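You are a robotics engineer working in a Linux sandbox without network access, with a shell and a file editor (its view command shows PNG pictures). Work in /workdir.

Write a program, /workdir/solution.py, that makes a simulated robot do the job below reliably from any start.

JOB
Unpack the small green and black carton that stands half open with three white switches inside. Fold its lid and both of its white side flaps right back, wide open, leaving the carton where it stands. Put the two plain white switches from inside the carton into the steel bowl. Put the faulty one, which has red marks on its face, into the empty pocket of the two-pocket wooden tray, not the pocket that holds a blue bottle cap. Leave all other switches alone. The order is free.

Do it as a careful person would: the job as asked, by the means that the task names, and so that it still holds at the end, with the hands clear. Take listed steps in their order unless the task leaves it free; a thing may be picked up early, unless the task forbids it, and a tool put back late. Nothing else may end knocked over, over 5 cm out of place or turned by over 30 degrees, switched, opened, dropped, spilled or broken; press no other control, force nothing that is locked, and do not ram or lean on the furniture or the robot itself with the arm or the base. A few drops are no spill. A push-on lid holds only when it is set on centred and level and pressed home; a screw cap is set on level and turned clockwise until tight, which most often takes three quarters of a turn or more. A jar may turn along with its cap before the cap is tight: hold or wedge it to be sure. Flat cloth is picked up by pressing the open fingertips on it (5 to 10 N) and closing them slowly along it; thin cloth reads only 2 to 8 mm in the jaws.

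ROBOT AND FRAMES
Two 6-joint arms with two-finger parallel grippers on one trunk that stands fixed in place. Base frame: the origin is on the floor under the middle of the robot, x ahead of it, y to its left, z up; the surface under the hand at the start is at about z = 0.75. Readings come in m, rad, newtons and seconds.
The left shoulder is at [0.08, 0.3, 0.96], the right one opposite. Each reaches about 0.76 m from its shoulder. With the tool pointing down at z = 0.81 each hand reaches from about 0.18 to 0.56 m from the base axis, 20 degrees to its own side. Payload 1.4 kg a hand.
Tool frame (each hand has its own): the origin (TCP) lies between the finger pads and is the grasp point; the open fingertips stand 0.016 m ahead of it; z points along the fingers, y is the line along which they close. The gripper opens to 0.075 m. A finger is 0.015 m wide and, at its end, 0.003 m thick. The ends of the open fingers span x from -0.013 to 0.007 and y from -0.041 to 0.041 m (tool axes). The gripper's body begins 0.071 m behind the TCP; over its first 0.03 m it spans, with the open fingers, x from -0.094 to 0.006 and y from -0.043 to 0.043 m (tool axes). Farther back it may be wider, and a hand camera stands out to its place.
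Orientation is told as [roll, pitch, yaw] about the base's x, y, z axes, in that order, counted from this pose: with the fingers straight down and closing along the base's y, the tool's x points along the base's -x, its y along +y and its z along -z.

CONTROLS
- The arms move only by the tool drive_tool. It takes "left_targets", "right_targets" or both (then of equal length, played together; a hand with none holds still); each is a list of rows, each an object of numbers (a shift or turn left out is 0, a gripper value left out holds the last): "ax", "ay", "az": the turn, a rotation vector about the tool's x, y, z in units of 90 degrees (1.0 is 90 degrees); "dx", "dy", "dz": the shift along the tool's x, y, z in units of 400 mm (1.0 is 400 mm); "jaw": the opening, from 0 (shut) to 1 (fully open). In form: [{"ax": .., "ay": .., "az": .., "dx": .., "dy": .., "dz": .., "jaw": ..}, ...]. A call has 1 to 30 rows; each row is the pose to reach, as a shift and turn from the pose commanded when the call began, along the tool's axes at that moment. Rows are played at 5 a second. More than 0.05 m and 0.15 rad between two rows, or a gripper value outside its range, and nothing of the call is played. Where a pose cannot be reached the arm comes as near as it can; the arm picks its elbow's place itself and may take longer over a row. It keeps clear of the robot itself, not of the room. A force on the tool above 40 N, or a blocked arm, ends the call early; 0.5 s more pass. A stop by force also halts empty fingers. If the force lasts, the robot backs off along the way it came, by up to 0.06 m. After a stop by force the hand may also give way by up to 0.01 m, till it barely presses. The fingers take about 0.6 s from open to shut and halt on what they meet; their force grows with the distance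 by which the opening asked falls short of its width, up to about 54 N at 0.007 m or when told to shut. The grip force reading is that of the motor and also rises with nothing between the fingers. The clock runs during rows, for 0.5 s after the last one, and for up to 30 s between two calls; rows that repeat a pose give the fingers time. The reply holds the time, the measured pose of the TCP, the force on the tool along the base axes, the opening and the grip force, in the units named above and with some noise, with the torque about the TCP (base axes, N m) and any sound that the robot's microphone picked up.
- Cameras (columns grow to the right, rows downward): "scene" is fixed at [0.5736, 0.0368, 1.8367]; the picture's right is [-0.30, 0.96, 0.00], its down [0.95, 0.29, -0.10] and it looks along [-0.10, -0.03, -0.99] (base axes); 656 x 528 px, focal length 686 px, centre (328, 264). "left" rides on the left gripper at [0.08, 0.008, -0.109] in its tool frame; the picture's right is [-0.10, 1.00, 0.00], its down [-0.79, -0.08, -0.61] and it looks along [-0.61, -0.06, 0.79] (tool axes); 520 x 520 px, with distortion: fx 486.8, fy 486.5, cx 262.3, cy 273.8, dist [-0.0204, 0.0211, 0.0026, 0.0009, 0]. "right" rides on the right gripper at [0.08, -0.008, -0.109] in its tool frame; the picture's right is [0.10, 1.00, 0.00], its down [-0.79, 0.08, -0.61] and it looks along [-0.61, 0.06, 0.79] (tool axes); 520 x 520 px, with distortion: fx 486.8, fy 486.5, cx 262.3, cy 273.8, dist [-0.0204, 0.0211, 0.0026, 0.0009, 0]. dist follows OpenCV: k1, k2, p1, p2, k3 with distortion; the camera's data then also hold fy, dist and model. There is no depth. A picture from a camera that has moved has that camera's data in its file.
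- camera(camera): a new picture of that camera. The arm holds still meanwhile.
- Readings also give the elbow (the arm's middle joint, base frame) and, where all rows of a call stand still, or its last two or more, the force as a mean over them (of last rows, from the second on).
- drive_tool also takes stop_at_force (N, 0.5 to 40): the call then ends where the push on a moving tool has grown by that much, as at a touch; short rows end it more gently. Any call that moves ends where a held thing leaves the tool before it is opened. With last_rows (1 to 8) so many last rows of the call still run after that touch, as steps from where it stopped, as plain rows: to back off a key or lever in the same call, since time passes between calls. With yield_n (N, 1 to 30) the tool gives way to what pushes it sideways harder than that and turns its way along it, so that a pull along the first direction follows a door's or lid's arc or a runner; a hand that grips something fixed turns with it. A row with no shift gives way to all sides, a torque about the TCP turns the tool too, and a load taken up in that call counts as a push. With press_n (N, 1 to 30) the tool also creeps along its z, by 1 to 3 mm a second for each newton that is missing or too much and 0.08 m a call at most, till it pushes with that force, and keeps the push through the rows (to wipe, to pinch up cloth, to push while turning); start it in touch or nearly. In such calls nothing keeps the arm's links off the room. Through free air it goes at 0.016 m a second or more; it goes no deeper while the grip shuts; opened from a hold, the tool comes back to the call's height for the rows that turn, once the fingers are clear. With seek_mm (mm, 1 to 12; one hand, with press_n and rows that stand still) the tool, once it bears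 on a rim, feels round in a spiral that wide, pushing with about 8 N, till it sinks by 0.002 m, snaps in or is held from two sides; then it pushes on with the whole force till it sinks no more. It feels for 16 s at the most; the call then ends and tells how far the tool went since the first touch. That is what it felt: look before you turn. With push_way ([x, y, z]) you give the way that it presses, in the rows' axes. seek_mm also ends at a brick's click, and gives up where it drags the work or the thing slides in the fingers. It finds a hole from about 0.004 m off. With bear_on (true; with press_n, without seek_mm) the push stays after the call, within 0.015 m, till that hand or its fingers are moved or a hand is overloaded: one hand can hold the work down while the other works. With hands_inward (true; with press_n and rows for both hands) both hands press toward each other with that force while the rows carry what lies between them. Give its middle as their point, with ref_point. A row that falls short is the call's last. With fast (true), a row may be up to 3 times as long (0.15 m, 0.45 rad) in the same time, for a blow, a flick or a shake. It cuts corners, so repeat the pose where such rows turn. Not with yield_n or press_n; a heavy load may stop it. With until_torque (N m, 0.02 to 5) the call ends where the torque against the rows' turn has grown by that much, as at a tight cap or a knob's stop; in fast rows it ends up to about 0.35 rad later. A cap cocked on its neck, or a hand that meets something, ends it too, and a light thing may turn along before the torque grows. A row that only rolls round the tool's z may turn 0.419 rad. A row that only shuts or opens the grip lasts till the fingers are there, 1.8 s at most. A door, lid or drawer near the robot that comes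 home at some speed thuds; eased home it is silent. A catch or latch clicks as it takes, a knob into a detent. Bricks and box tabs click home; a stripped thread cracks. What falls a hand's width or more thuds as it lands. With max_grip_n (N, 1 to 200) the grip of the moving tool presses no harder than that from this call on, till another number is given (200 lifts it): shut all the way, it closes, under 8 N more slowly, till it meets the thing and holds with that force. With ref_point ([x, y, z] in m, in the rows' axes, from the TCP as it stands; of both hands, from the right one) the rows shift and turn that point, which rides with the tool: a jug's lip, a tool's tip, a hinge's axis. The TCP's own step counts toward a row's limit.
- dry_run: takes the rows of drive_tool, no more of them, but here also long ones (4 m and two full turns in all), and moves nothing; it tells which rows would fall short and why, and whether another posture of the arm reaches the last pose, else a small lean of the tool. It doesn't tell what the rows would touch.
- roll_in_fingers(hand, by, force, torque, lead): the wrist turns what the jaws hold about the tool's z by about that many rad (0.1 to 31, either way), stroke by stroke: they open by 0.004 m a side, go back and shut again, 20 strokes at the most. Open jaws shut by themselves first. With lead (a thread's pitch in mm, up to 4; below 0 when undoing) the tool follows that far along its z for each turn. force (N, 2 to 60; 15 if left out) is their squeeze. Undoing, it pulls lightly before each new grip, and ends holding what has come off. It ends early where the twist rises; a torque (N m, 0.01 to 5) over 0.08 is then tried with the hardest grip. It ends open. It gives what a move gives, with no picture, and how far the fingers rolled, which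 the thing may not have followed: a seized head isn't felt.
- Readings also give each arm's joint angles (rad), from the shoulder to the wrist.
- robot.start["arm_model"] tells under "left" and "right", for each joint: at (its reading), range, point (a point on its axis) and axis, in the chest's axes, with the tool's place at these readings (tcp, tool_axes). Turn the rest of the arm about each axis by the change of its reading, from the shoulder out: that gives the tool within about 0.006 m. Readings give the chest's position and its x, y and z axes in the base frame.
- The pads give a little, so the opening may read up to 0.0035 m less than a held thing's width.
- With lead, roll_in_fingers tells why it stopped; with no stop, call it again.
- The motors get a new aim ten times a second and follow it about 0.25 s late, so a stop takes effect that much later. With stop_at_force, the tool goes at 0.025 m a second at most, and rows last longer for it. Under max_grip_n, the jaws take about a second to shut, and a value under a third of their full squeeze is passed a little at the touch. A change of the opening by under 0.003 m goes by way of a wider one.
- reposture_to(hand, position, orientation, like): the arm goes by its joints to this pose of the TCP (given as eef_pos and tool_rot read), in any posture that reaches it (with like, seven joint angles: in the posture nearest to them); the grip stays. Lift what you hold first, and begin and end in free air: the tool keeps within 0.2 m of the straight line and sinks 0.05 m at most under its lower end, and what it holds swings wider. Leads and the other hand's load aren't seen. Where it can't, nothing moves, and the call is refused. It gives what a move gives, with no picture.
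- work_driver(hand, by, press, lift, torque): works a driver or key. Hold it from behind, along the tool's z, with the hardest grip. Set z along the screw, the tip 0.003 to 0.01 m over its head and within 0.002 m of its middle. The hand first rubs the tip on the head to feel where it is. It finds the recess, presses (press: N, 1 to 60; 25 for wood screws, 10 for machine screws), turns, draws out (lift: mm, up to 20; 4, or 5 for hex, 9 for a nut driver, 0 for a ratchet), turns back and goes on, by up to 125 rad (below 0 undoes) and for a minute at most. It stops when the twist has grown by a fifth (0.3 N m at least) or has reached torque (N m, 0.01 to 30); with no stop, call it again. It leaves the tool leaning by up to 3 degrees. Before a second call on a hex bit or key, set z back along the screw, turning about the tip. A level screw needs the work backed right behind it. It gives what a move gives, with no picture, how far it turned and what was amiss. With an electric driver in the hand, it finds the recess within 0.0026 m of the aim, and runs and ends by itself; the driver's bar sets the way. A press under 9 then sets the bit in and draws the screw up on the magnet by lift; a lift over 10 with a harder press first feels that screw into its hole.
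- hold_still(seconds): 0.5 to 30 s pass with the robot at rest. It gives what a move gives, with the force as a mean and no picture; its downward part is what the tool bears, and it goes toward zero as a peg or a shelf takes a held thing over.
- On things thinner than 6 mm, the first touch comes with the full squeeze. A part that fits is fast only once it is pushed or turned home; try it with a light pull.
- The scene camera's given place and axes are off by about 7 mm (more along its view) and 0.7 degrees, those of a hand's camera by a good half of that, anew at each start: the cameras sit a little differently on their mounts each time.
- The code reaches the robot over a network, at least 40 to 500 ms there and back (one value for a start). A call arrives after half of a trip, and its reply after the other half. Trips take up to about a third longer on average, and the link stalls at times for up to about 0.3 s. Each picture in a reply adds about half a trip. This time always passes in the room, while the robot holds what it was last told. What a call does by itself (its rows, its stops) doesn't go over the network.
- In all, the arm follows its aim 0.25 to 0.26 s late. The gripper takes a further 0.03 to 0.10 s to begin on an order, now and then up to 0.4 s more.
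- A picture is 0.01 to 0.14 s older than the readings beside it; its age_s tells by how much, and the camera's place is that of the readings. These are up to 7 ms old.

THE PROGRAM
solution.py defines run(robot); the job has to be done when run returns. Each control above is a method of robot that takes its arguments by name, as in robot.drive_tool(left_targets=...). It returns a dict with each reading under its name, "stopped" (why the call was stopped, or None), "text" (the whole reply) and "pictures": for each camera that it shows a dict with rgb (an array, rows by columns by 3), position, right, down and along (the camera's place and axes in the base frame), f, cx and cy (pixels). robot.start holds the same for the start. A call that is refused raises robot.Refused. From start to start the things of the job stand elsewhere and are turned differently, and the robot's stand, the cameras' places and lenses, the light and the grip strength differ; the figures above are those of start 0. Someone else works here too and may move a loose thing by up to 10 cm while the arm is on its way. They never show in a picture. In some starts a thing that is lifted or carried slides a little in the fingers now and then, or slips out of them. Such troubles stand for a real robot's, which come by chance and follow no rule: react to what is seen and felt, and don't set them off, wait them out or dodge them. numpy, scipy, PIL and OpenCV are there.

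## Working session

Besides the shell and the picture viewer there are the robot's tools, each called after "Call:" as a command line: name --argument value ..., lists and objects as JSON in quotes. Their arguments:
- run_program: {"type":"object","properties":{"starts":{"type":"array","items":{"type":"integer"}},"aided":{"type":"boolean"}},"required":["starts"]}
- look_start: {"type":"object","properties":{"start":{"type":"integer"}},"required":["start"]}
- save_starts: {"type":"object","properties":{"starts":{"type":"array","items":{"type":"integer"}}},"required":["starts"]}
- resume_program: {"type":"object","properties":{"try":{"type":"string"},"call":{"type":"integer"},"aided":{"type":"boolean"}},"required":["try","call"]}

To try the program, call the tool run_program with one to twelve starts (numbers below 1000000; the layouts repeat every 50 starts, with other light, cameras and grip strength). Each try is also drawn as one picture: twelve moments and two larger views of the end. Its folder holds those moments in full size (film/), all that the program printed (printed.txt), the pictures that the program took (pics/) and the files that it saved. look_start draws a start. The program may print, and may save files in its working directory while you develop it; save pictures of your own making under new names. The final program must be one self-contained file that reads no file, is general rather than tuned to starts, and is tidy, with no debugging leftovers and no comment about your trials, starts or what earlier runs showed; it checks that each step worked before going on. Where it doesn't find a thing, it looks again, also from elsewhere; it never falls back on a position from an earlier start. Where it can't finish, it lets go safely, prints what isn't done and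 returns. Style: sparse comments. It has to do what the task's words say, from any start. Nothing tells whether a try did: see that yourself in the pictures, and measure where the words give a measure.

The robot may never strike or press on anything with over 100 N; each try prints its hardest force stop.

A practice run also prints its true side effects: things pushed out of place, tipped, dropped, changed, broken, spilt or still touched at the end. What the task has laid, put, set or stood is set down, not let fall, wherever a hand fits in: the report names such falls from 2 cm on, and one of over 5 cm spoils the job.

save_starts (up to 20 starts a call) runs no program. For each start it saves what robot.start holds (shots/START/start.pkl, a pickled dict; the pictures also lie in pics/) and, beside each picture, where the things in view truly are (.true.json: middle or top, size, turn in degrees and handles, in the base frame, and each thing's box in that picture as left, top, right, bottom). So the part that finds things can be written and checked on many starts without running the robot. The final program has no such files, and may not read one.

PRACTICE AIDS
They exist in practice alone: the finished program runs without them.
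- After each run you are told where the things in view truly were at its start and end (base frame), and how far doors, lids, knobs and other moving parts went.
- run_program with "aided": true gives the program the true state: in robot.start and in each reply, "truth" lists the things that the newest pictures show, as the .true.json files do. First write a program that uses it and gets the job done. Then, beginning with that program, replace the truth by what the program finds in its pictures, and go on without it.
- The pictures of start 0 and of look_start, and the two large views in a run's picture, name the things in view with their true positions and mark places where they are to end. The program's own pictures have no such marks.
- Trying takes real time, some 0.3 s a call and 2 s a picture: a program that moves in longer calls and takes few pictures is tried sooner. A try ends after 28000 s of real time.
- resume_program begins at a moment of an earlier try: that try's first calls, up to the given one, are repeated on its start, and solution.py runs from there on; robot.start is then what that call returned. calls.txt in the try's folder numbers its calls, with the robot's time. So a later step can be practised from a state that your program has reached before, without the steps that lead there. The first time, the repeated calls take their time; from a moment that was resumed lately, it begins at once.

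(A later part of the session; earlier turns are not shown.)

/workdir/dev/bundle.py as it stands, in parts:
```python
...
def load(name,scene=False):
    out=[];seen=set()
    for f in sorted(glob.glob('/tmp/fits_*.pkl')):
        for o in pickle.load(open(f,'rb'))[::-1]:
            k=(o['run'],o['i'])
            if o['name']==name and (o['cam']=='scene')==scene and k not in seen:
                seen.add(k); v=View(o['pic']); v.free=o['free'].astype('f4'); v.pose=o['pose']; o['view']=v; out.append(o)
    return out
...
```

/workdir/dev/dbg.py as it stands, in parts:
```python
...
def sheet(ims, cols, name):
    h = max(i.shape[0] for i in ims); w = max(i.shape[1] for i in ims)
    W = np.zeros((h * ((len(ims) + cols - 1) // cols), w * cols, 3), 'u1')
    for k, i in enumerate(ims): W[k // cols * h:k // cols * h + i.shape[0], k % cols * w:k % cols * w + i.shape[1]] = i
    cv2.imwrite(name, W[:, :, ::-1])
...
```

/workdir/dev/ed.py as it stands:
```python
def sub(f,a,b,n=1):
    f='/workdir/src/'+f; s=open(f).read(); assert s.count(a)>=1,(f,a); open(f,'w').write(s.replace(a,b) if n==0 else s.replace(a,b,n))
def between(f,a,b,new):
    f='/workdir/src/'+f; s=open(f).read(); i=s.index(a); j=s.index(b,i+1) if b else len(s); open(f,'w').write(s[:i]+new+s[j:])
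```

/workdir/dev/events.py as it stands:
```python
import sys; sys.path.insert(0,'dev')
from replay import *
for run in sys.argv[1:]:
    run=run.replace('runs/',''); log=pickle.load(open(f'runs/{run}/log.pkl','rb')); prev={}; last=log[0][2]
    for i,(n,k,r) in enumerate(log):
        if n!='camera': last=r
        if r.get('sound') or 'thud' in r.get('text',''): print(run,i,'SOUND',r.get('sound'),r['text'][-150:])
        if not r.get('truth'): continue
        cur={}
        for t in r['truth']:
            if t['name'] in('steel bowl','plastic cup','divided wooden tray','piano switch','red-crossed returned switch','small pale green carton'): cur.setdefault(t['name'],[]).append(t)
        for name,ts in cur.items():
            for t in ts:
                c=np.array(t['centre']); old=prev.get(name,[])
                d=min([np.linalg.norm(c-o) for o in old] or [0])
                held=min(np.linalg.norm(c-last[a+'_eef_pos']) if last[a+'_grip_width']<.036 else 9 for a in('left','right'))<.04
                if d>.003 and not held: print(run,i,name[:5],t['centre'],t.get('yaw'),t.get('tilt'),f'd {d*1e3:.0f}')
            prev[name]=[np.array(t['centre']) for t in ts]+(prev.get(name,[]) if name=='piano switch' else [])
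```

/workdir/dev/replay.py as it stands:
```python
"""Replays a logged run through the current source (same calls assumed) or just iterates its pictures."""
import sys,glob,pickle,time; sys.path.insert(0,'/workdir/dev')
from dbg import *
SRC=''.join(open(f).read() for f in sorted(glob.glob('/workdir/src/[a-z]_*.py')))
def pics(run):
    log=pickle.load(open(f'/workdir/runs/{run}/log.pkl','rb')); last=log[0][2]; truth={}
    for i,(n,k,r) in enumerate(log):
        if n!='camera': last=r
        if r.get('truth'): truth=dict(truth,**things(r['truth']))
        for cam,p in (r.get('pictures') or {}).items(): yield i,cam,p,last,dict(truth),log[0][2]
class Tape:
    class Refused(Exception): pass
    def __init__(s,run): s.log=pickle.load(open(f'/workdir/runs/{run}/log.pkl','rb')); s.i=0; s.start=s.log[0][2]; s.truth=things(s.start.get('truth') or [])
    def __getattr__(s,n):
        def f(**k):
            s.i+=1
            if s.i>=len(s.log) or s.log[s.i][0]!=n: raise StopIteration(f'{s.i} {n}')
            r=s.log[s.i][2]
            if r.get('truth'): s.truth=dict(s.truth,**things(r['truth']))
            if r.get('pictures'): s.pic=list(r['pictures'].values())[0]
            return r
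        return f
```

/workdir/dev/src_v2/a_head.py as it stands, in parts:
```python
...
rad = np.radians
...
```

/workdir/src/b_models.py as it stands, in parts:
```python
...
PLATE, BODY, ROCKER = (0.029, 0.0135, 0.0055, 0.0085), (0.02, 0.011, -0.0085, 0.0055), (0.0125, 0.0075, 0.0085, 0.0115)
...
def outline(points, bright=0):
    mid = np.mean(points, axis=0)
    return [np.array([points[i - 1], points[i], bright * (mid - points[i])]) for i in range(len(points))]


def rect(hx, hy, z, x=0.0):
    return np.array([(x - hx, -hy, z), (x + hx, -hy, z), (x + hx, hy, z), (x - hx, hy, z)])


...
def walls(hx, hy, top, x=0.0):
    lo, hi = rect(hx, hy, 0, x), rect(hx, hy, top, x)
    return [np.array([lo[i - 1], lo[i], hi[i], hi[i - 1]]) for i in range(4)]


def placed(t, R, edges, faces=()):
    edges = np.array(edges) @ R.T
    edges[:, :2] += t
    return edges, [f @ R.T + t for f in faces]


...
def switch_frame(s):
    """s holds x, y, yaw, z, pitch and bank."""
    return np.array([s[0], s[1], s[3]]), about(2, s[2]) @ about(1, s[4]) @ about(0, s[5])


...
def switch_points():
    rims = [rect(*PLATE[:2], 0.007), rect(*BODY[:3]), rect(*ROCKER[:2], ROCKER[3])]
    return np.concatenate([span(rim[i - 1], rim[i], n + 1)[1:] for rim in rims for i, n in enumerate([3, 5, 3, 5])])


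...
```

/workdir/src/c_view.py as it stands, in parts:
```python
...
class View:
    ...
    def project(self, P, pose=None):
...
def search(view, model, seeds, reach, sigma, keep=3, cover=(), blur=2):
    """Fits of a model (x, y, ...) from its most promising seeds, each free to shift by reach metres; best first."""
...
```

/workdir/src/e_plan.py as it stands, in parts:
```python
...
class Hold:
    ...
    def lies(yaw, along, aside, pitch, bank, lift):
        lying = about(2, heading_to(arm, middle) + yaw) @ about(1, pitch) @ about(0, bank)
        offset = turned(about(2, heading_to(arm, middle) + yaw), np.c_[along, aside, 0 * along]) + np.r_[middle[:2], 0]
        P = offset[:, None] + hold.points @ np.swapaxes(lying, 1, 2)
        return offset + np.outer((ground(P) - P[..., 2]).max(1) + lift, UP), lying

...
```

Call:
run_program --starts '[214,215,216,217]' --aided true

```text
start 214: the program ran to its end; ended at 272 s after 103 calls; force stops 0; side effects: returned switch was dropped, not set down; ready switch was dropped, not set down; red-crossed returned switch was let fall 14 cm into its place; piano switch was let fall 4 cm into its place; piano switch was let fall 8 cm into its place; picture: runs/017_start214/film.png
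truly, at the start (base frame, m): small pale green carton lid middle [0.599, -0.07, 0.885], turned to 86.1 degrees (shut 0.0, open 170.0); small pale green carton left flap middle [0.55, 0.015, 0.842], turned to 64.9 degrees (shut 0.0, open 175.0); small pale green carton right flap middle [0.55, -0.155, 0.842], turned to 64.9 degrees (shut 0.0, open 175.0); red-crossed returned switch middle [0.543, -0.07, 0.76], turned 180.0 degrees; divided wooden tray near part top [0.547, -0.33, 0.755], turned -180.0 degrees; piano switch middle [0.543, -0.02, 0.76], turned 180.0 degrees; steel bowl middle [0.566, 0.17, 0.773], turned -163.0 degrees; piano switch middle [0.543, -0.12, 0.76], turned 180.0 degrees; blue bottle cap middle [0.455, -0.33, 0.763], turned -180.0 degrees; divided wooden tray middle [0.503, -0.33, 0.777], turned -180.0 degrees; kitchen scale middle [0.483, 0.39, 0.759], turned 180.0 degrees; plastic cup middle [0.423, 0.16, 0.788], turned -180.0 degrees; kitchen scale tare button middle [0.428, 0.476, 0.769], slid to -0.0 (shut 0.0, open 0.002); piano switch rocker middle [0.543, -0.12, 0.771], turned to 0.0 degrees (shut 0.0, open 10.0); yellow duster middle [0.525, -0.504, 0.757], its own corners [[0.631, -0.428, 0.751], [0.41, -0.41, 0.753], [0.419, -0.586, 0.751], [0.603, -0.604, 0.751]], 67% lying open; piano switch rocker middle [0.543, -0.07, 0.771], turned to 0.0 degrees (shut 0.0, open 10.0)
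truly, at the end (base frame, m): small pale green carton lid middle [0.674, -0.07, 0.829], turned to 170.0 degrees (shut 0.0, open 170.0); small pale green carton left flap middle [0.55, 0.061, 0.817], turned to 173.1 degrees (shut 0.0, open 175.0); small pale green carton right flap middle [0.55, -0.201, 0.816], turned to 175.0 degrees (shut 0.0, open 175.0); red-crossed returned switch middle [0.524, -0.344, 0.763], turned 90.0 degrees; divided wooden tray near part top [0.547, -0.33, 0.755], turned -180.0 degrees; piano switch middle [0.543, -0.019, 0.76], turned -178.0 degrees; steel bowl middle [0.566, 0.17, 0.773], turned -163.0 degrees; piano switch middle [0.551, -0.06, 0.76], turned 177.0 degrees; kitchen scale tare button middle [0.428, 0.476, 0.769], slid to -0.0 (shut 0.0, open 0.002); blue bottle cap middle [0.455, -0.33, 0.763], turned -180.0 degrees; kitchen scale middle [0.483, 0.39, 0.759], turned 180.0 degrees; divided wooden tray middle [0.503, -0.33, 0.777], turned -180.0 degrees; piano switch rocker middle [0.524, -0.344, 0.774], turned to 0.0 degrees (shut 0.0, open 10.0); plastic cup middle [0.423, 0.16, 0.788], turned -180.0 degrees; yellow duster middle [0.525, -0.504, 0.757], its own corners [[0.631, -0.428, 0.751], [0.41, -0.41, 0.753], [0.419, -0.586, 0.751], [0.603, -0.604, 0.751]], 67% lying open
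truly, parts that move: small pale green carton lid turns from 0 (shut) to 170 (open) degrees: 86.1 at the start, 86.1 to 170 on the way, 170 at the end; small pale green carton left flap turns from 0 (shut) to 175 (open) degrees: 64.9 at the start, 64.9 to 173.1 on the way, 173.1 at the end; small pale green carton right flap turns from 0 (shut) to 175 (open) degrees: 64.9 at the start, 64.9 to 175 on the way, 175 at the end; kitchen scale tare button slides from 0 (shut) to 2 (open) mm: -0 at the start, -0 to -0 on the way, -0 at the end; piano switch rocker turns from 0 (shut) to 10 (open) degrees: 0 at the start, 0 to 0 on the way, 0 at the end; piano switch rocker turns from 0 (shut) to 10 (open) degrees: 0 at the start, 0 to 0 on the way, 0 at the end; piano switch rocker turns from 0 (shut) to 10 (open) degrees: 0 at the start, 0 to 0 on the way, 0 at the end; amber battery catch turns from 0 (shut) to 12 (open) degrees: -0 at the start, -0 to -0 on the way, -0 at the end
drop hook
Looking again: the switch has left the fingers
lies [([0.524, -0.344, 0.763], 90.0, 0)] [ 0.543 -0.07 ]
drop hook
Looking again: the switch has left the fingers
lies [([0.543, -0.019, 0.76], -178.0, 0)] [ 0.543 -0.07 ]
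drop hook
Looking again: the switch has left the fingers
lies [([0.551, -0.06, 0.76], 177.0, 0)] [ 0.543 -0.07 ]
Done.
cpu 34

start 215: the program ran to its end; ended at 340 s after 117 calls; force stops 0; side effects: ready switch was dropped, not set down; red-crossed returned switch was let fall 5 cm into its place; piano switch was let fall 7 cm into its place; picture: runs/017_start215/film.png
truly, at the start (base frame, m): small pale green carton lid middle [0.566, 0.01, 0.885], turned to 86.1 degrees (shut 0.0, open 170.0); small pale green carton left flap middle [0.517, 0.095, 0.842], turned to 64.9 degrees (shut 0.0, open 175.0); small pale green carton right flap middle [0.517, -0.075, 0.842], turned to 64.9 degrees (shut 0.0, open 175.0); red-crossed returned switch middle [0.51, 0.01, 0.76], turned 180.0 degrees; divided wooden tray near part top [0.514, -0.25, 0.755], turned -180.0 degrees; piano switch middle [0.51, 0.06, 0.76], turned 180.0 degrees; steel bowl middle [0.639, 0.254, 0.773], turned 134.0 degrees; piano switch middle [0.51, -0.04, 0.76], turned 180.0 degrees; plastic cup middle [0.39, 0.24, 0.788], turned -180.0 degrees; blue bottle cap middle [0.422, -0.25, 0.763], turned -180.0 degrees; divided wooden tray middle [0.47, -0.25, 0.777], turned -180.0 degrees; kitchen scale middle [0.45, 0.47, 0.759], turned -180.0 degrees; yellow duster middle [0.575, -0.454, 0.757], its own corners [[0.681, -0.378, 0.751], [0.46, -0.36, 0.753], [0.469, -0.536, 0.751], [0.653, -0.554, 0.751]], 67% lying open; kitchen scale tare button middle [0.395, 0.556, 0.769], slid to -0.0 (shut 0.0, open 0.002); piano switch rocker middle [0.51, 0.06, 0.771], turned to 0.0 degrees (shut 0.0, open 10.0); piano switch rocker middle [0.51, -0.04, 0.771], turned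 to 0.0 degrees (shut 0.0, open 10.0)
truly, at the end (base frame, m): small pale green carton lid middle [0.641, 0.01, 0.829], turned to 170.0 degrees (shut 0.0, open 170.0); small pale green carton left flap middle [0.517, 0.141, 0.817], turned to 172.5 degrees (shut 0.0, open 175.0); small pale green carton right flap middle [0.517, -0.122, 0.816], turned to 175.0 degrees (shut 0.0, open 175.0); red-crossed returned switch middle [0.51, 0.011, 0.76], turned 166.0 degrees; divided wooden tray near part top [0.514, -0.25, 0.755], turned -180.0 degrees; piano switch middle [0.513, 0.057, 0.76], turned -168.0 degrees; steel bowl middle [0.639, 0.254, 0.773], turned 134.0 degrees; plastic cup middle [0.39, 0.24, 0.788], turned -180.0 degrees; kitchen scale tare button middle [0.395, 0.556, 0.769], slid to -0.0 (shut 0.0, open 0.002); kitchen scale middle [0.45, 0.47, 0.759], turned -180.0 degrees; blue bottle cap middle [0.422, -0.25, 0.763], turned -180.0 degrees; divided wooden tray middle [0.47, -0.25, 0.777], turned -180.0 degrees; yellow duster middle [0.575, -0.454, 0.757], its own corners [[0.681, -0.378, 0.751], [0.46, -0.36, 0.753], [0.469, -0.536, 0.751], [0.653, -0.554, 0.751]], 67% lying open
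truly, parts that move: small pale green carton lid turns from 0 (shut) to 170 (open) degrees: 86.1 at the start, 86.1 to 170 on the way, 170 at the end; small pale green carton left flap turns from 0 (shut) to 175 (open) degrees: 64.9 at the start, 64.9 to 172.5 on the way, 172.5 at the end; small pale green carton right flap turns from 0 (shut) to 175 (open) degrees: 64.9 at the start, 64.9 to 175 on the way, 175 at the end; kitchen scale tare button slides from 0 (shut) to 2 (open) mm: -0 at the start, -0 to -0 on the way, -0 at the end; piano switch rocker turns from 0 (shut) to 10 (open) degrees: 0 at the start, 0 to 0 on the way, 0 at the end; piano switch rocker turns from 0 (shut) to 10 (open) degrees: 0 at the start, 0 to 0 on the way, 0 at the end; piano switch rocker turns from 0 (shut) to 10 (open) degrees: 0 at the start, 0 to 0 on the way, 0 at the end; piano switch rocker turns from 0 (shut) to 10 (open) degrees: 0 at the start, 0 to 0 on the way, 0 at the end
drop hook
Looking again: the switch has left the fingers
lies [([0.508, 0.008, 0.76], 180.0, 0)] [0.51 0.01]
Looking again: the fingers missed the switch
drop hook
Looking again: the switch has left the fingers
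lies [([0.549, 0.142, 0.758], 73.0, 0)] [0.51 0.01]
drop hook
Looking again: the switch has left the fingers
lies [([0.513, 0.057, 0.76], -168.0, 0)] [0.51 0.01]
Done.
cpu 40

start 216: the program ran to its end; ended at 316 s after 106 calls; force stops 0; side effects: returned switch was dropped, not set down; ready switch was dropped, not set down; ready switch was dropped, not set down; red-crossed returned switch was let fall 12 cm into its place; piano switch was let fall 8 cm into its place; piano switch was let fall 7 cm into its place; picture: runs/017_start216/film.png
truly, at the start (base frame, m): small pale green carton lid middle [0.593, 0.03, 0.885], turned to 86.1 degrees (shut 0.0, open 170.0); small pale green carton left flap middle [0.544, 0.115, 0.842], turned to 64.9 degrees (shut 0.0, open 175.0); small pale green carton right flap middle [0.544, -0.055, 0.842], turned to 64.9 degrees (shut 0.0, open 175.0); red-crossed returned switch middle [0.537, 0.03, 0.76], turned 180.0 degrees; divided wooden tray near part top [0.541, -0.23, 0.755], turned -180.0 degrees; piano switch middle [0.537, 0.08, 0.76], turned 180.0 degrees; steel bowl middle [0.541, 0.258, 0.773], turned -68.0 degrees; piano switch middle [0.537, -0.02, 0.76], turned 180.0 degrees; plastic cup middle [0.417, 0.26, 0.788], turned -180.0 degrees; blue bottle cap middle [0.449, -0.23, 0.763], turned -180.0 degrees; divided wooden tray middle [0.497, -0.23, 0.777], turned -180.0 degrees; yellow duster middle [0.525, -0.404, 0.757], its own corners [[0.631, -0.328, 0.751], [0.41, -0.31, 0.753], [0.419, -0.486, 0.751], [0.603, -0.504, 0.751]], 67% lying open; kitchen scale middle [0.477, 0.49, 0.759], turned 180.0 degrees; piano switch rocker middle [0.537, 0.08, 0.771], turned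 to 0.0 degrees (shut 0.0, open 10.0); yellow insulating tape middle [0.672, -0.275, 0.777], turned -180.0 degrees; red insulating tape middle [0.665, -0.266, 0.759], turned -180.0 degrees
truly, at the end (base frame, m): small pale green carton lid middle [0.667, 0.03, 0.832], turned to 167.5 degrees (shut 0.0, open 170.0); small pale green carton left flap middle [0.544, 0.162, 0.816], turned to 175.0 degrees (shut 0.0, open 175.0); small pale green carton right flap middle [0.543, -0.101, 0.817], turned to 173.1 degrees (shut 0.0, open 175.0); red-crossed returned switch middle [0.533, -0.222, 0.767], turned -178.0 degrees; divided wooden tray near part top [0.541, -0.23, 0.755], turned -180.0 degrees; piano switch middle [0.533, 0.096, 0.764], turned 172.0 degrees; steel bowl middle [0.541, 0.258, 0.773], turned -68.0 degrees; piano switch middle [0.543, 0.012, 0.76], turned 173.0 degrees; plastic cup middle [0.417, 0.26, 0.788], turned -180.0 degrees; kitchen scale middle [0.477, 0.49, 0.759], turned 180.0 degrees; blue bottle cap middle [0.449, -0.23, 0.763], turned -180.0 degrees; yellow duster middle [0.525, -0.404, 0.757], its own corners [[0.631, -0.328, 0.751], [0.41, -0.31, 0.753], [0.419, -0.486, 0.751], [0.603, -0.504, 0.751]], 67% lying open; divided wooden tray middle [0.497, -0.23, 0.777], turned -180.0 degrees; piano switch rocker middle [0.533, -0.212, 0.769], turned to 0.0 degrees (shut 0.0, open 10.0)
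truly, parts that move: small pale green carton lid turns from 0 (shut) to 170 (open) degrees: 86.1 at the start, 86.1 to 167.5 on the way, 167.5 at the end; small pale green carton left flap turns from 0 (shut) to 175 (open) degrees: 64.9 at the start, 64.9 to 175 on the way, 175 at the end; small pale green carton right flap turns from 0 (shut) to 175 (open) degrees: 64.9 at the start, 64.9 to 173.1 on the way, 173.1 at the end; piano switch rocker turns from 0 (shut) to 10 (open) degrees: 0 at the start, 0 to 0 on the way, 0 at the end; piano switch rocker turns from 0 (shut) to 10 (open) degrees: 0 at the start, 0 to 0 on the way, 0 at the end; piano switch rocker turns from 0 (shut) to 10 (open) degrees: 0 at the start, 0 to 0 on the way, 0 at the end; piano switch rocker turns from 0 (shut) to 10 (open) degrees: 0 at the start, 0 to 0 on the way, 0 at the end; amber battery catch turns from 0 (shut) to 12 (open) degrees: -0 at the start, -0 to -0 on the way, -0 at the end
drop hook
Looking again: the switch has left the fingers
lies [([0.533, -0.222, 0.767], -178.0, 80)] [0.537 0.03 ]
drop hook
Looking again: the switch has left the fingers
lies [([0.543, 0.012, 0.76], 173.0, 0)] [0.537 0.03 ]
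drop hook
Looking again: the switch has left the fingers
lies [([0.533, 0.096, 0.764], 172.0, 80)] [0.537 0.031]
Done.
cpu 38

start 217: the program ran to its end; ended at 296 s after 97 calls; force stops 0; side effects: ready switch was dropped, not set down; piano switch was let fall 6 cm into its place; picture: runs/017_start217/film.png
truly, at the start (base frame, m): small pale green carton lid middle [0.566, 0.027, 0.885], turned to 86.1 degrees (shut 0.0, open 170.0); small pale green carton left flap middle [0.517, 0.112, 0.842], turned to 64.9 degrees (shut 0.0, open 175.0); small pale green carton right flap middle [0.517, -0.058, 0.842], turned to 64.9 degrees (shut 0.0, open 175.0); red-crossed returned switch middle [0.51, 0.027, 0.76], turned 180.0 degrees; divided wooden tray near part top [0.514, -0.233, 0.755], turned -180.0 degrees; piano switch middle [0.51, 0.077, 0.76], turned 180.0 degrees; steel bowl middle [0.659, 0.283, 0.773], turned 37.0 degrees; piano switch middle [0.51, -0.023, 0.76], turned 180.0 degrees; plastic cup middle [0.39, 0.257, 0.788], turned -180.0 degrees; blue bottle cap middle [0.422, -0.233, 0.763], turned -180.0 degrees; divided wooden tray middle [0.47, -0.233, 0.777], turned -180.0 degrees; kitchen scale middle [0.45, 0.487, 0.759], turned -180.0 degrees; yellow duster middle [0.575, -0.454, 0.757], its own corners [[0.681, -0.378, 0.751], [0.46, -0.36, 0.753], [0.469, -0.536, 0.751], [0.653, -0.554, 0.751]], 67% lying open; piano switch rocker middle [0.51, 0.077, 0.771], turned to 0.0 degrees (shut 0.0, open 10.0); kitchen scale tare button middle [0.395, 0.573, 0.769], slid to -0.0 (shut 0.0, open 0.002); piano switch rocker middle [0.51, 0.027, 0.771], turned to 0.0 degrees (shut 0.0, open 10.0)
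truly, at the end (base frame, m): small pale green carton lid middle [0.641, 0.027, 0.829], turned to 170.0 degrees (shut 0.0, open 170.0); small pale green carton left flap middle [0.517, 0.158, 0.816], turned to 175.0 degrees (shut 0.0, open 175.0); small pale green carton right flap middle [0.517, -0.104, 0.816], turned to 173.8 degrees (shut 0.0, open 175.0); red-crossed returned switch middle [0.509, 0.029, 0.76], turned 180.0 degrees; divided wooden tray near part top [0.514, -0.233, 0.755], turned -180.0 degrees; piano switch middle [0.55, 0.127, 0.823], turned -164.0 degrees; steel bowl middle [0.731, 0.236, 0.773], turned 37.0 degrees; piano switch middle [0.507, -0.022, 0.76], turned 175.0 degrees; plastic cup middle [0.39, 0.257, 0.788], turned -180.0 degrees; kitchen scale middle [0.45, 0.487, 0.759], turned -180.0 degrees; kitchen scale tare button middle [0.395, 0.573, 0.769], slid to -0.0 (shut 0.0, open 0.002); blue bottle cap middle [0.422, -0.233, 0.763], turned -180.0 degrees; divided wooden tray middle [0.47, -0.233, 0.777], turned -180.0 degrees; yellow duster middle [0.575, -0.454, 0.757], its own corners [[0.681, -0.378, 0.751], [0.46, -0.36, 0.753], [0.469, -0.536, 0.751], [0.653, -0.554, 0.751]], 67% lying open; piano switch rocker middle [0.55, 0.126, 0.833], turned to 0.0 degrees (shut 0.0, open 10.0)
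truly, parts that move: small pale green carton lid turns from 0 (shut) to 170 (open) degrees: 86.1 at the start, 86.1 to 170 on the way, 170 at the end; small pale green carton left flap turns from 0 (shut) to 175 (open) degrees: 64.9 at the start, 64.9 to 175 on the way, 175 at the end; small pale green carton right flap turns from 0 (shut) to 175 (open) degrees: 64.9 at the start, 64.9 to 173.8 on the way, 173.8 at the end; piano switch rocker turns from 0 (shut) to 10 (open) degrees: 0 at the start, 0 to 0 on the way, 0 at the end; kitchen scale tare button slides from 0 (shut) to 2 (open) mm: -0 at the start, -0 to -0 on the way, -0 at the end; piano switch rocker turns from 0 (shut) to 10 (open) degrees: 0 at the start, 0 to 0 on the way, 0 at the end; piano switch rocker turns from 0 (shut) to 10 (open) degrees: 0 at the start, 0 to 0 on the way, 0 at the end; piano switch rocker turns from 0 (shut) to 10 (open) degrees: 0 at the start, 0 to 0 on the way, 0 at the end
drop hook
Looking again: the switch has left the fingers
lies [([0.509, 0.029, 0.76], 180.0, 0)] [0.51  0.027]
drop hook
Looking again: the switch has left the fingers
lies [([0.55, 0.127, 0.823], -164.0, 6)] [0.51  0.027]
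drop hook
Looking again: the switch has left the fingers
lies [([0.507, -0.022, 0.76], 175.0, 0)] [0.51  0.027]
Done.
cpu 35
```

```bash
cd /workdir; python3 dev/events.py runs/017_start21{5,7} | grep -v "^$" | cut -c1-150; grep -E ">>>|at |close|align left (bowl)" runs/017_start217/notes.txt | cut -c1-150 | tail -22;  grep -E ">>>|at |close" runs/017_start215/notes.txt | cut -c1-150 | sed -n 8,18p
cat > dev/strays.py <<'E'
import sys; sys.path.insert(0,'dev')
from replay import *
def samples(runs):
    for run in runs:
        log=pickle.load(open(f'runs/{run}/log.pkl','rb'))
        lines=[l for l in open(f'runs/{run}/notes.txt') if '>>> lies' in l]
        for l in lines:
            i0=int(l[1:].split()[0]); lies=eval(l.split('lies')[1].split(')]')[0]+')]') if ')]' in l else []
            if not lies: continue
            out=[]
            for i in range(i0-1,len(log)):
                n,k,r=log[i]
                if n=='camera':
                    if k['camera']=='scene' and i>i0: break
                    out.append((i,k['camera'],r['pictures'][k['camera']]))
            yield run,lies[0],out
if __name__=='__main__':
    exec(SRC); ims=[]
    for rn,lie,out in samples(sorted(r[5:] for r in glob.glob('runs/017_*'))):
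        if not(lie[2] or lie[0][2]!=.76): continue
        print(rn,lie,[(i,c) for i,c,p in out])
        for i,c,p in (out+out[-1:]*2)[:3]:
            v=View(p); u=v.project(np.array(lie[0])); h=45 if c=='scene' else 130
            x,y=np.clip(u,0,520).astype(int); ims.append(cv2.resize(np.pad(v.rgb,((h,h),(h,h),(0,0)))[y:y+2*h,x:x+2*h],(300,300),interpolation=cv2.INTER_CUBIC))
    sheet(ims,6,'/tmp/v.png')
E
python3 dev/strays.py
```

```text
017_start215 63 piano [0.539, -0.029, 0.76] -178.0 0 d 31
017_start215 65 piano [0.54, -0.03, 0.767] -178.0 26 d 7
017_start215 68 piano [0.546, -0.025, 0.767] -175.0 25 d 7
017_start215 69 piano [0.542, -0.025, 0.76] 180.0 0 d 5
017_start215 80 red-c [0.51, 0.011, 0.76] 166.0 0 d 5
017_start215 82 SOUND None out the tool's z of: [2.094, -1.92]
chest position: [-0.0, 0.0001, 0.9602]
chest axes: [[1.0, 0.0, 0.0], [0.0, 1.0, 0.0], [0.0, 0.0, 1.0]]
heard: thud
017_start215 82 piano [0.549, 0.142, 0.758] 73.0 0 d 90
017_start217 65 piano [0.55, 0.127, 0.823] -164.0 6 d 67
017_start217 67 steel [0.731, 0.236, 0.773] 37.0 0 d 86
[42 t129] close 0.49 0.76 moved [0.6, 0.1] -0.1 red 0
[43 t132] at switch right cost 0.0 gap 8.5 tilt 27 elbow 37 miss [-0.0, -1.2, -1.5] F [1.4, 1.3, 0.2] w 0.0437 
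[44 t134] >>> drop hook
[45 t137] >>> Looking again: the switch has left the fingers
[47 t144] >>> lies [([0.509, 0.029, 0.76], 180.0, 0)] [0.51  0.027]
[56 t178] close 0.91 1.0 moved [-2.9, -0.3] 0.2 red -0.003
[58 t182] close 0.82 0.76 moved [0.1, -0.2] 0.0 red 0
[60 t186] close 0.77 0.46 moved [-0.6, -0.2] 0.2 red 0
[62 t191] at switch left cost 0.6 gap 7.7 tilt 29 elbow 74 miss [-1.6, 0.5, 1.0] F [-3.4, 2.7, 0.9] w 0.044 
[64 t196] >>> drop hook
[66 t200] align left bowl sc 0.93 n 63 |z| 1.4 moved [-1.3, 0.3] ang [0.0] true [0.0]
[68 t205] >>> Looking again: the switch has left the fingers
[70 t210] >>> lies [([0.55, 0.127, 0.823], -164.0, 6)] [0.51  0.027]
[79 t243] close 0.92 1.0 moved [-2.5, -0.1] -0.9 red -0.005
[81 t248] close 0.0 0.0 moved [-20.9, -10.0] 0.0 red 0
[83 t252] close 0.06 0.13 moved [-31.4, -8.1] -0.3 red 0
[85 t256] at switch left cost 2.2 gap 7.3 tilt 46 elbow 80 miss [-0.9, 1.4, -1.3] F [-0.3, -0.6, 2.0] w 0.0442 
[86 t258] >>> drop hook
[88 t264] >>> Looking again: the switch has left the fingers
[90 t270] >>> lies [([0.507, -0.022, 0.76], 175.0, 0)] [0.51  0.027]
[97 t295] >>> Done.
[97 t295] >>> cpu 35
[60 t183] close 0.91 1.0 moved [-3.2, 0.1] -0.1 red -0.002
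[62 t188] close 0.89 0.79 moved [0.2, -0.1] 0.1 red 0
[64 t191] close 0.48 0.81 moved [8.2, 9.9] 2.1 red 0
[66 t195] at switch left cost 0.4 gap 7.7 tilt 26 elbow 40 miss [0.6, 0.8, -3.0] F [-8.9, 8.1, 3.0] w 0.0439 
[68 t199] >>> Looking again: the fingers missed the switch
[73 t218] close 0.77 1.0 moved [-3.0, -0.8] 0.5 red 0.014
[75 t222] close 0.76 0.81 moved [0.5, -0.2] -0.1 red 0
[77 t225] close 0.77 1.0 moved [-0.0, -0.2] -0.0 red 0
[79 t230] at switch left cost 0.1 gap 8.5 tilt 29 elbow 33 miss [-0.9, 2.4, -2.0] F [1.4, -1.7, 1.0] w 0.0435 
[81 t235] >>> drop hook
[86 t246] >>> Looking again: the switch has left the fingers
017_start214 ([0.524, -0.344, 0.763], 90.0, 0) [(51, 'scene'), (54, 'left'), (58, 'right')]
017_start215 ([0.549, 0.142, 0.758], 73.0, 0) [(88, 'scene'), (90, 'left'), (93, 'right')]
017_start216 ([0.533, -0.222, 0.767], -178.0, 80) [(54, 'scene'), (56, 'left'), (59, 'right')]
017_start216 ([0.533, 0.096, 0.764], 172.0, 80) [(99, 'scene'), (101, 'left'), (104, 'right')]
017_start217 ([0.55, 0.127, 0.823], -164.0, 6) [(70, 'scene'), (72, 'left'), (75, 'right')]
```

View /tmp/v.png

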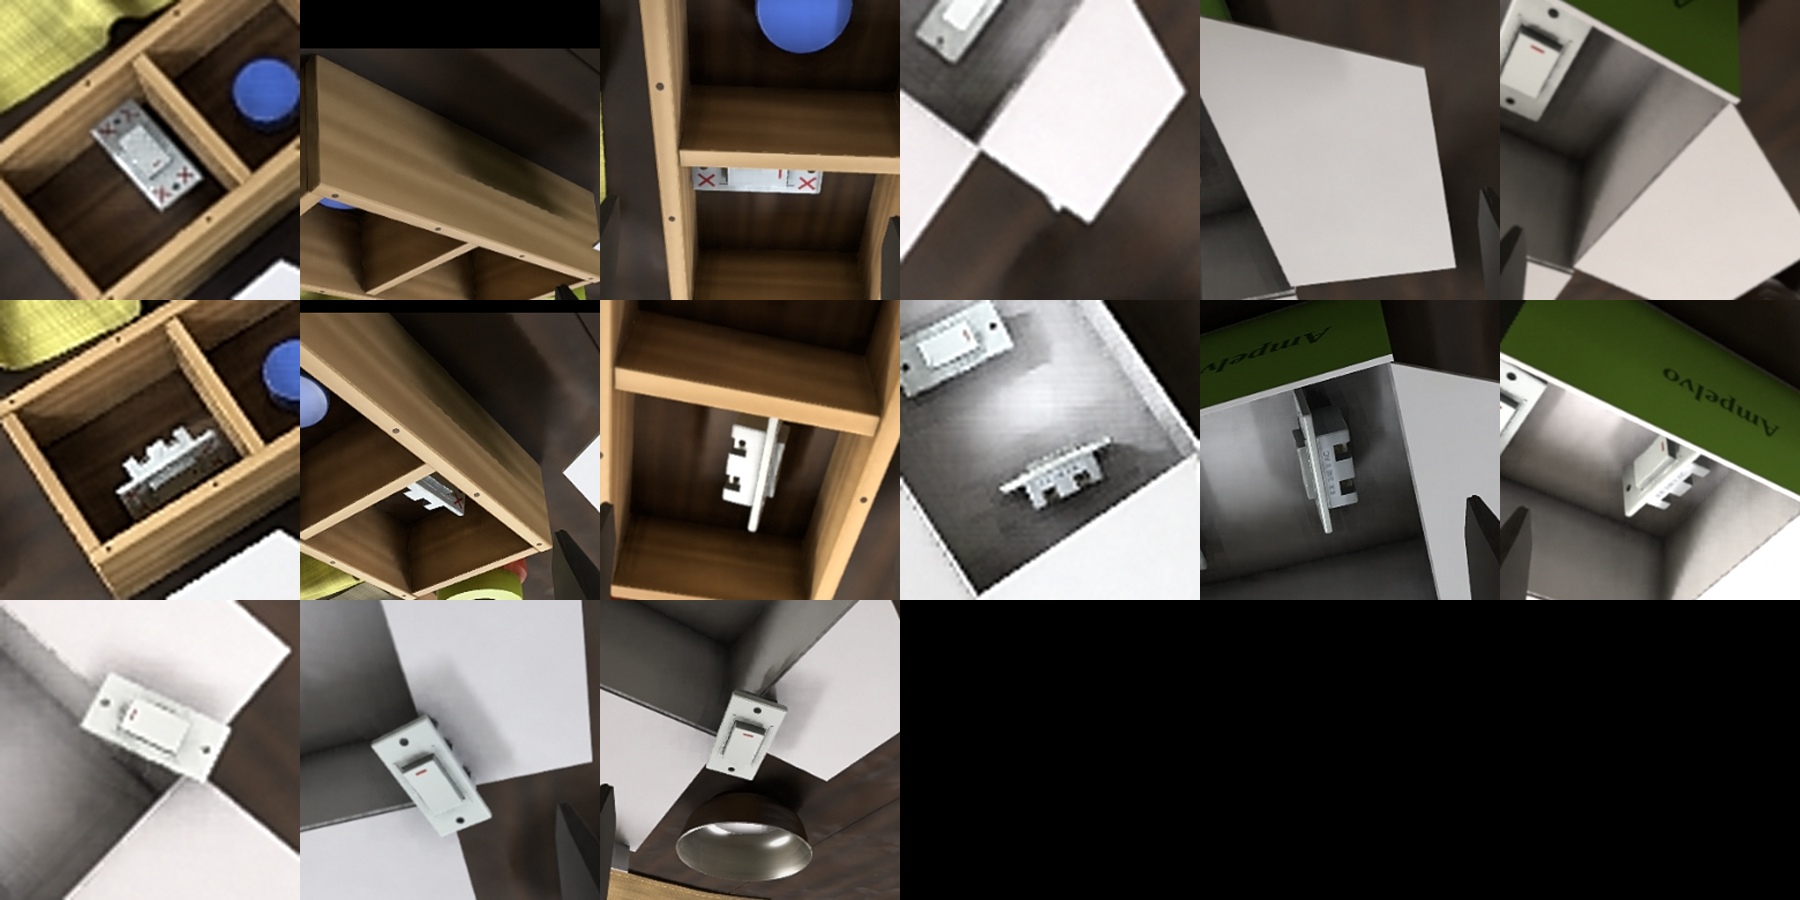

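```bash
cd /workdir
python3 - <<'E'
import sys; sys.path.insert(0,'dev')
from ed import *
between('b_models.py','def switch_model(','def switch_points(','''def face_up(s):
    return switch_frame(s)[1][2, 2] > 0.7


def switch_model(s):
    """The outlines of those faces that look upward."""
    p, R = switch_frame(s)
    if R[2, 2] > 0.7:
        return placed(p, R, outline(rect(*PLATE[:2], PLATE[3]), 1) + outline(rect(*ROCKER[:2], ROCKER[3]), 1))
    plate, body = (walls(x, y, high, low=low) for x, y, low, high in (PLATE, BODY))
    if R[2, 2] < -0.7:
        edges = outline(rect(*PLATE[:3]), 1) + outline(rect(*BODY[:3]), 1)
    else:
        side = 3 if R[2, 1] > 0 else 1
        edges = outline(plate[side], 1) + outline(body[side], 1)[:3]
    return placed(p, R, edges, body + [rect(*PLATE[:2], 0.007)])


''')
between('b_models.py','def walls(','def placed(','''def walls(hx, hy, top, x=0.0, low=0.0):
    lo, hi = rect(hx, hy, low, x), rect(hx, hy, top, x)
    return [np.array([lo[i - 1], lo[i], hi[i], hi[i - 1]]) for i in range(4)]


''')
E
cat > dev/t11.py <<'E'
import sys; sys.path.insert(0,'dev')
from strays import *
exec(SRC); ims=[]
for rn,lie,out in samples(sorted(r[5:] for r in glob.glob('runs/017_*'))):
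    if not(lie[2] or lie[0][2]!=.76): continue
    S=[(i,p,T) for i,cam,p,last,T,st in pics(rn) if cam=='scene' and i<=out[0][0]]
    a,b=View(S[-2][1]),View(S[-1][1]); d=b.tone-a.tone; d-=np.median(d); d=cv2.GaussianBlur(np.abs(d),(0,0),2)
    print(rn,lie,np.percentile(d,[50,90,99]).round(3))
    ims.append(np.repeat(np.clip(d*1200,0,255).astype('u1')[...,None],3,2))
    for i,c,p in out:
        v=View(p); r=[]
        for bank,dz,n in ((0,.0085,12),(np.pi,.0115,12),(rad(80),.012,24)):
            z=lie[0][2]-(.012 if lie[2]>45 else .0085)+dz
            f=search(v,switch_model,[(*lie[0][:2],k*rad(15),z,0,bank) for k in range(n)],.03,[.01,.01,.2,0,0,0] if c=='scene' else [.01,.01,.2,.005,.1,.1],blur=1 if c=='scene' else 2)[0]
            r.append((round(float(f.score),2),((f.x[[0,1,3]]-lie[0])*1e3).round().astype(int).tolist(),np.degrees(f.x[[2,4,5]]).round().astype(int).tolist()))
        print('  ',c,r)
sheet([cv2.resize(i,None,fx=.8,fy=.8) for i in ims],3,'/tmp/v.png')
E
python3 dev/t11.py
```

```text
017_start214 ([0.524, -0.344, 0.763], 90.0, 0) [0.003 0.006 0.07 ]
   scene [(0.92, [4, 2, 0], [89, 0, 0]), (0.71, [2, -3, 3], [92, 0, 180]), (0.52, [-20, 13, 4], [90, 0, 80])]
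   left [(0.49, [42, -70, 0], [4, -5, 1]), (0.35, [34, -68, 3], [-2, -1, 188]), (0.62, [34, -64, 5], [177, 2, 73])]
   right [(0.42, [2, 2, 0], [90, 3, -5]), (0.48, [3, 10, 2], [92, 0, 186]), (0.6, [3, 5, 2], [92, 0, 83])]
017_start215 ([0.549, 0.142, 0.758], 73.0, 0) [0.003 0.006 0.132]
   scene [(0.33, [8, -10, 0], [90, 0, 0]), (0.41, [-10, 27, 3], [0, 0, 180]), (0.35, [-7, 32, 4], [181, 0, 80])]
   left [(0.34, [50, 28, 0], [3, 0, 3]), (0.36, [-5, 26, 3], [3, 0, 173]), (0.32, [34, -40, 3], [3, -1, 80])]
   right [(0.31, [-31, -8, 0], [-1, -1, 1]), (0.41, [-39, -17, 3], [88, 0, 180]), (0.34, [-44, 0, 3], [180, -1, 81])]
017_start216 ([0.533, -0.222, 0.767], -178.0, 80) [0.003 0.006 0.071]
   scene [(0.56, [4, 7, -4], [13, 0, 0]), (0.59, [-15, 45, -1], [0, 0, 180]), (0.63, [-1, 11, 0], [180, 0, 80])]
   left [(0.36, [13, -29, -5], [99, 0, 2]), (0.49, [16, -26, -1], [4, 1, 180]), (0.55, [13, -27, 0], [187, 0, 86])]
   right [(0.39, [1, -5, -3], [-1, -2, 1]), (0.45, [8, 1, -2], [-2, -4, 179]), (0.75, [1, 1, -1], [180, -5, 80])]
017_start216 ([0.533, 0.096, 0.764], 172.0, 80) [0.003 0.006 0.088]
   scene [(0.33, [9, 14, -4], [165, 0, 0]), (0.33, [2, -28, -1], [-2, 0, 180]), (0.8, [2, 12, 0], [350, 0, 80])]
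   left [(0.35, [-7, -28, -3], [4, -2, -3]), (0.31, [-2, -31, 0], [2, -2, 180]), (0.79, [1, -10, -1], [-4, 5, 79])]
   right [(0.32, [11, 7, -4], [-7, 0, -2]), (0.36, [3, -1, 0], [85, 0, 180]), (0.69, [-19, 14, 0], [263, -1, 83])]
017_start217 ([0.55, 0.127, 0.823], -164.0, 6) [0.003 0.01  0.534]
   scene [(0.93, [-6, 7, 0], [17, 0, 0]), (0.74, [-8, 9, 3], [17, 0, 180]), (0.36, [6, 0, 4], [18, 0, 80])]
   left [(0.77, [8, -8, 1], [18, -3, 2]), (0.6, [11, -10, 9], [17, 0, 181]), (0.49, [-4, -16, 2], [15, 1, 82])]
   right [(0.68, [-12, -11, -1], [15, 1, 5]), (0.61, [-4, -7, 0], [17, 3, 185]), (0.56, [-12, -9, 4], [198, -4, 80])]
```

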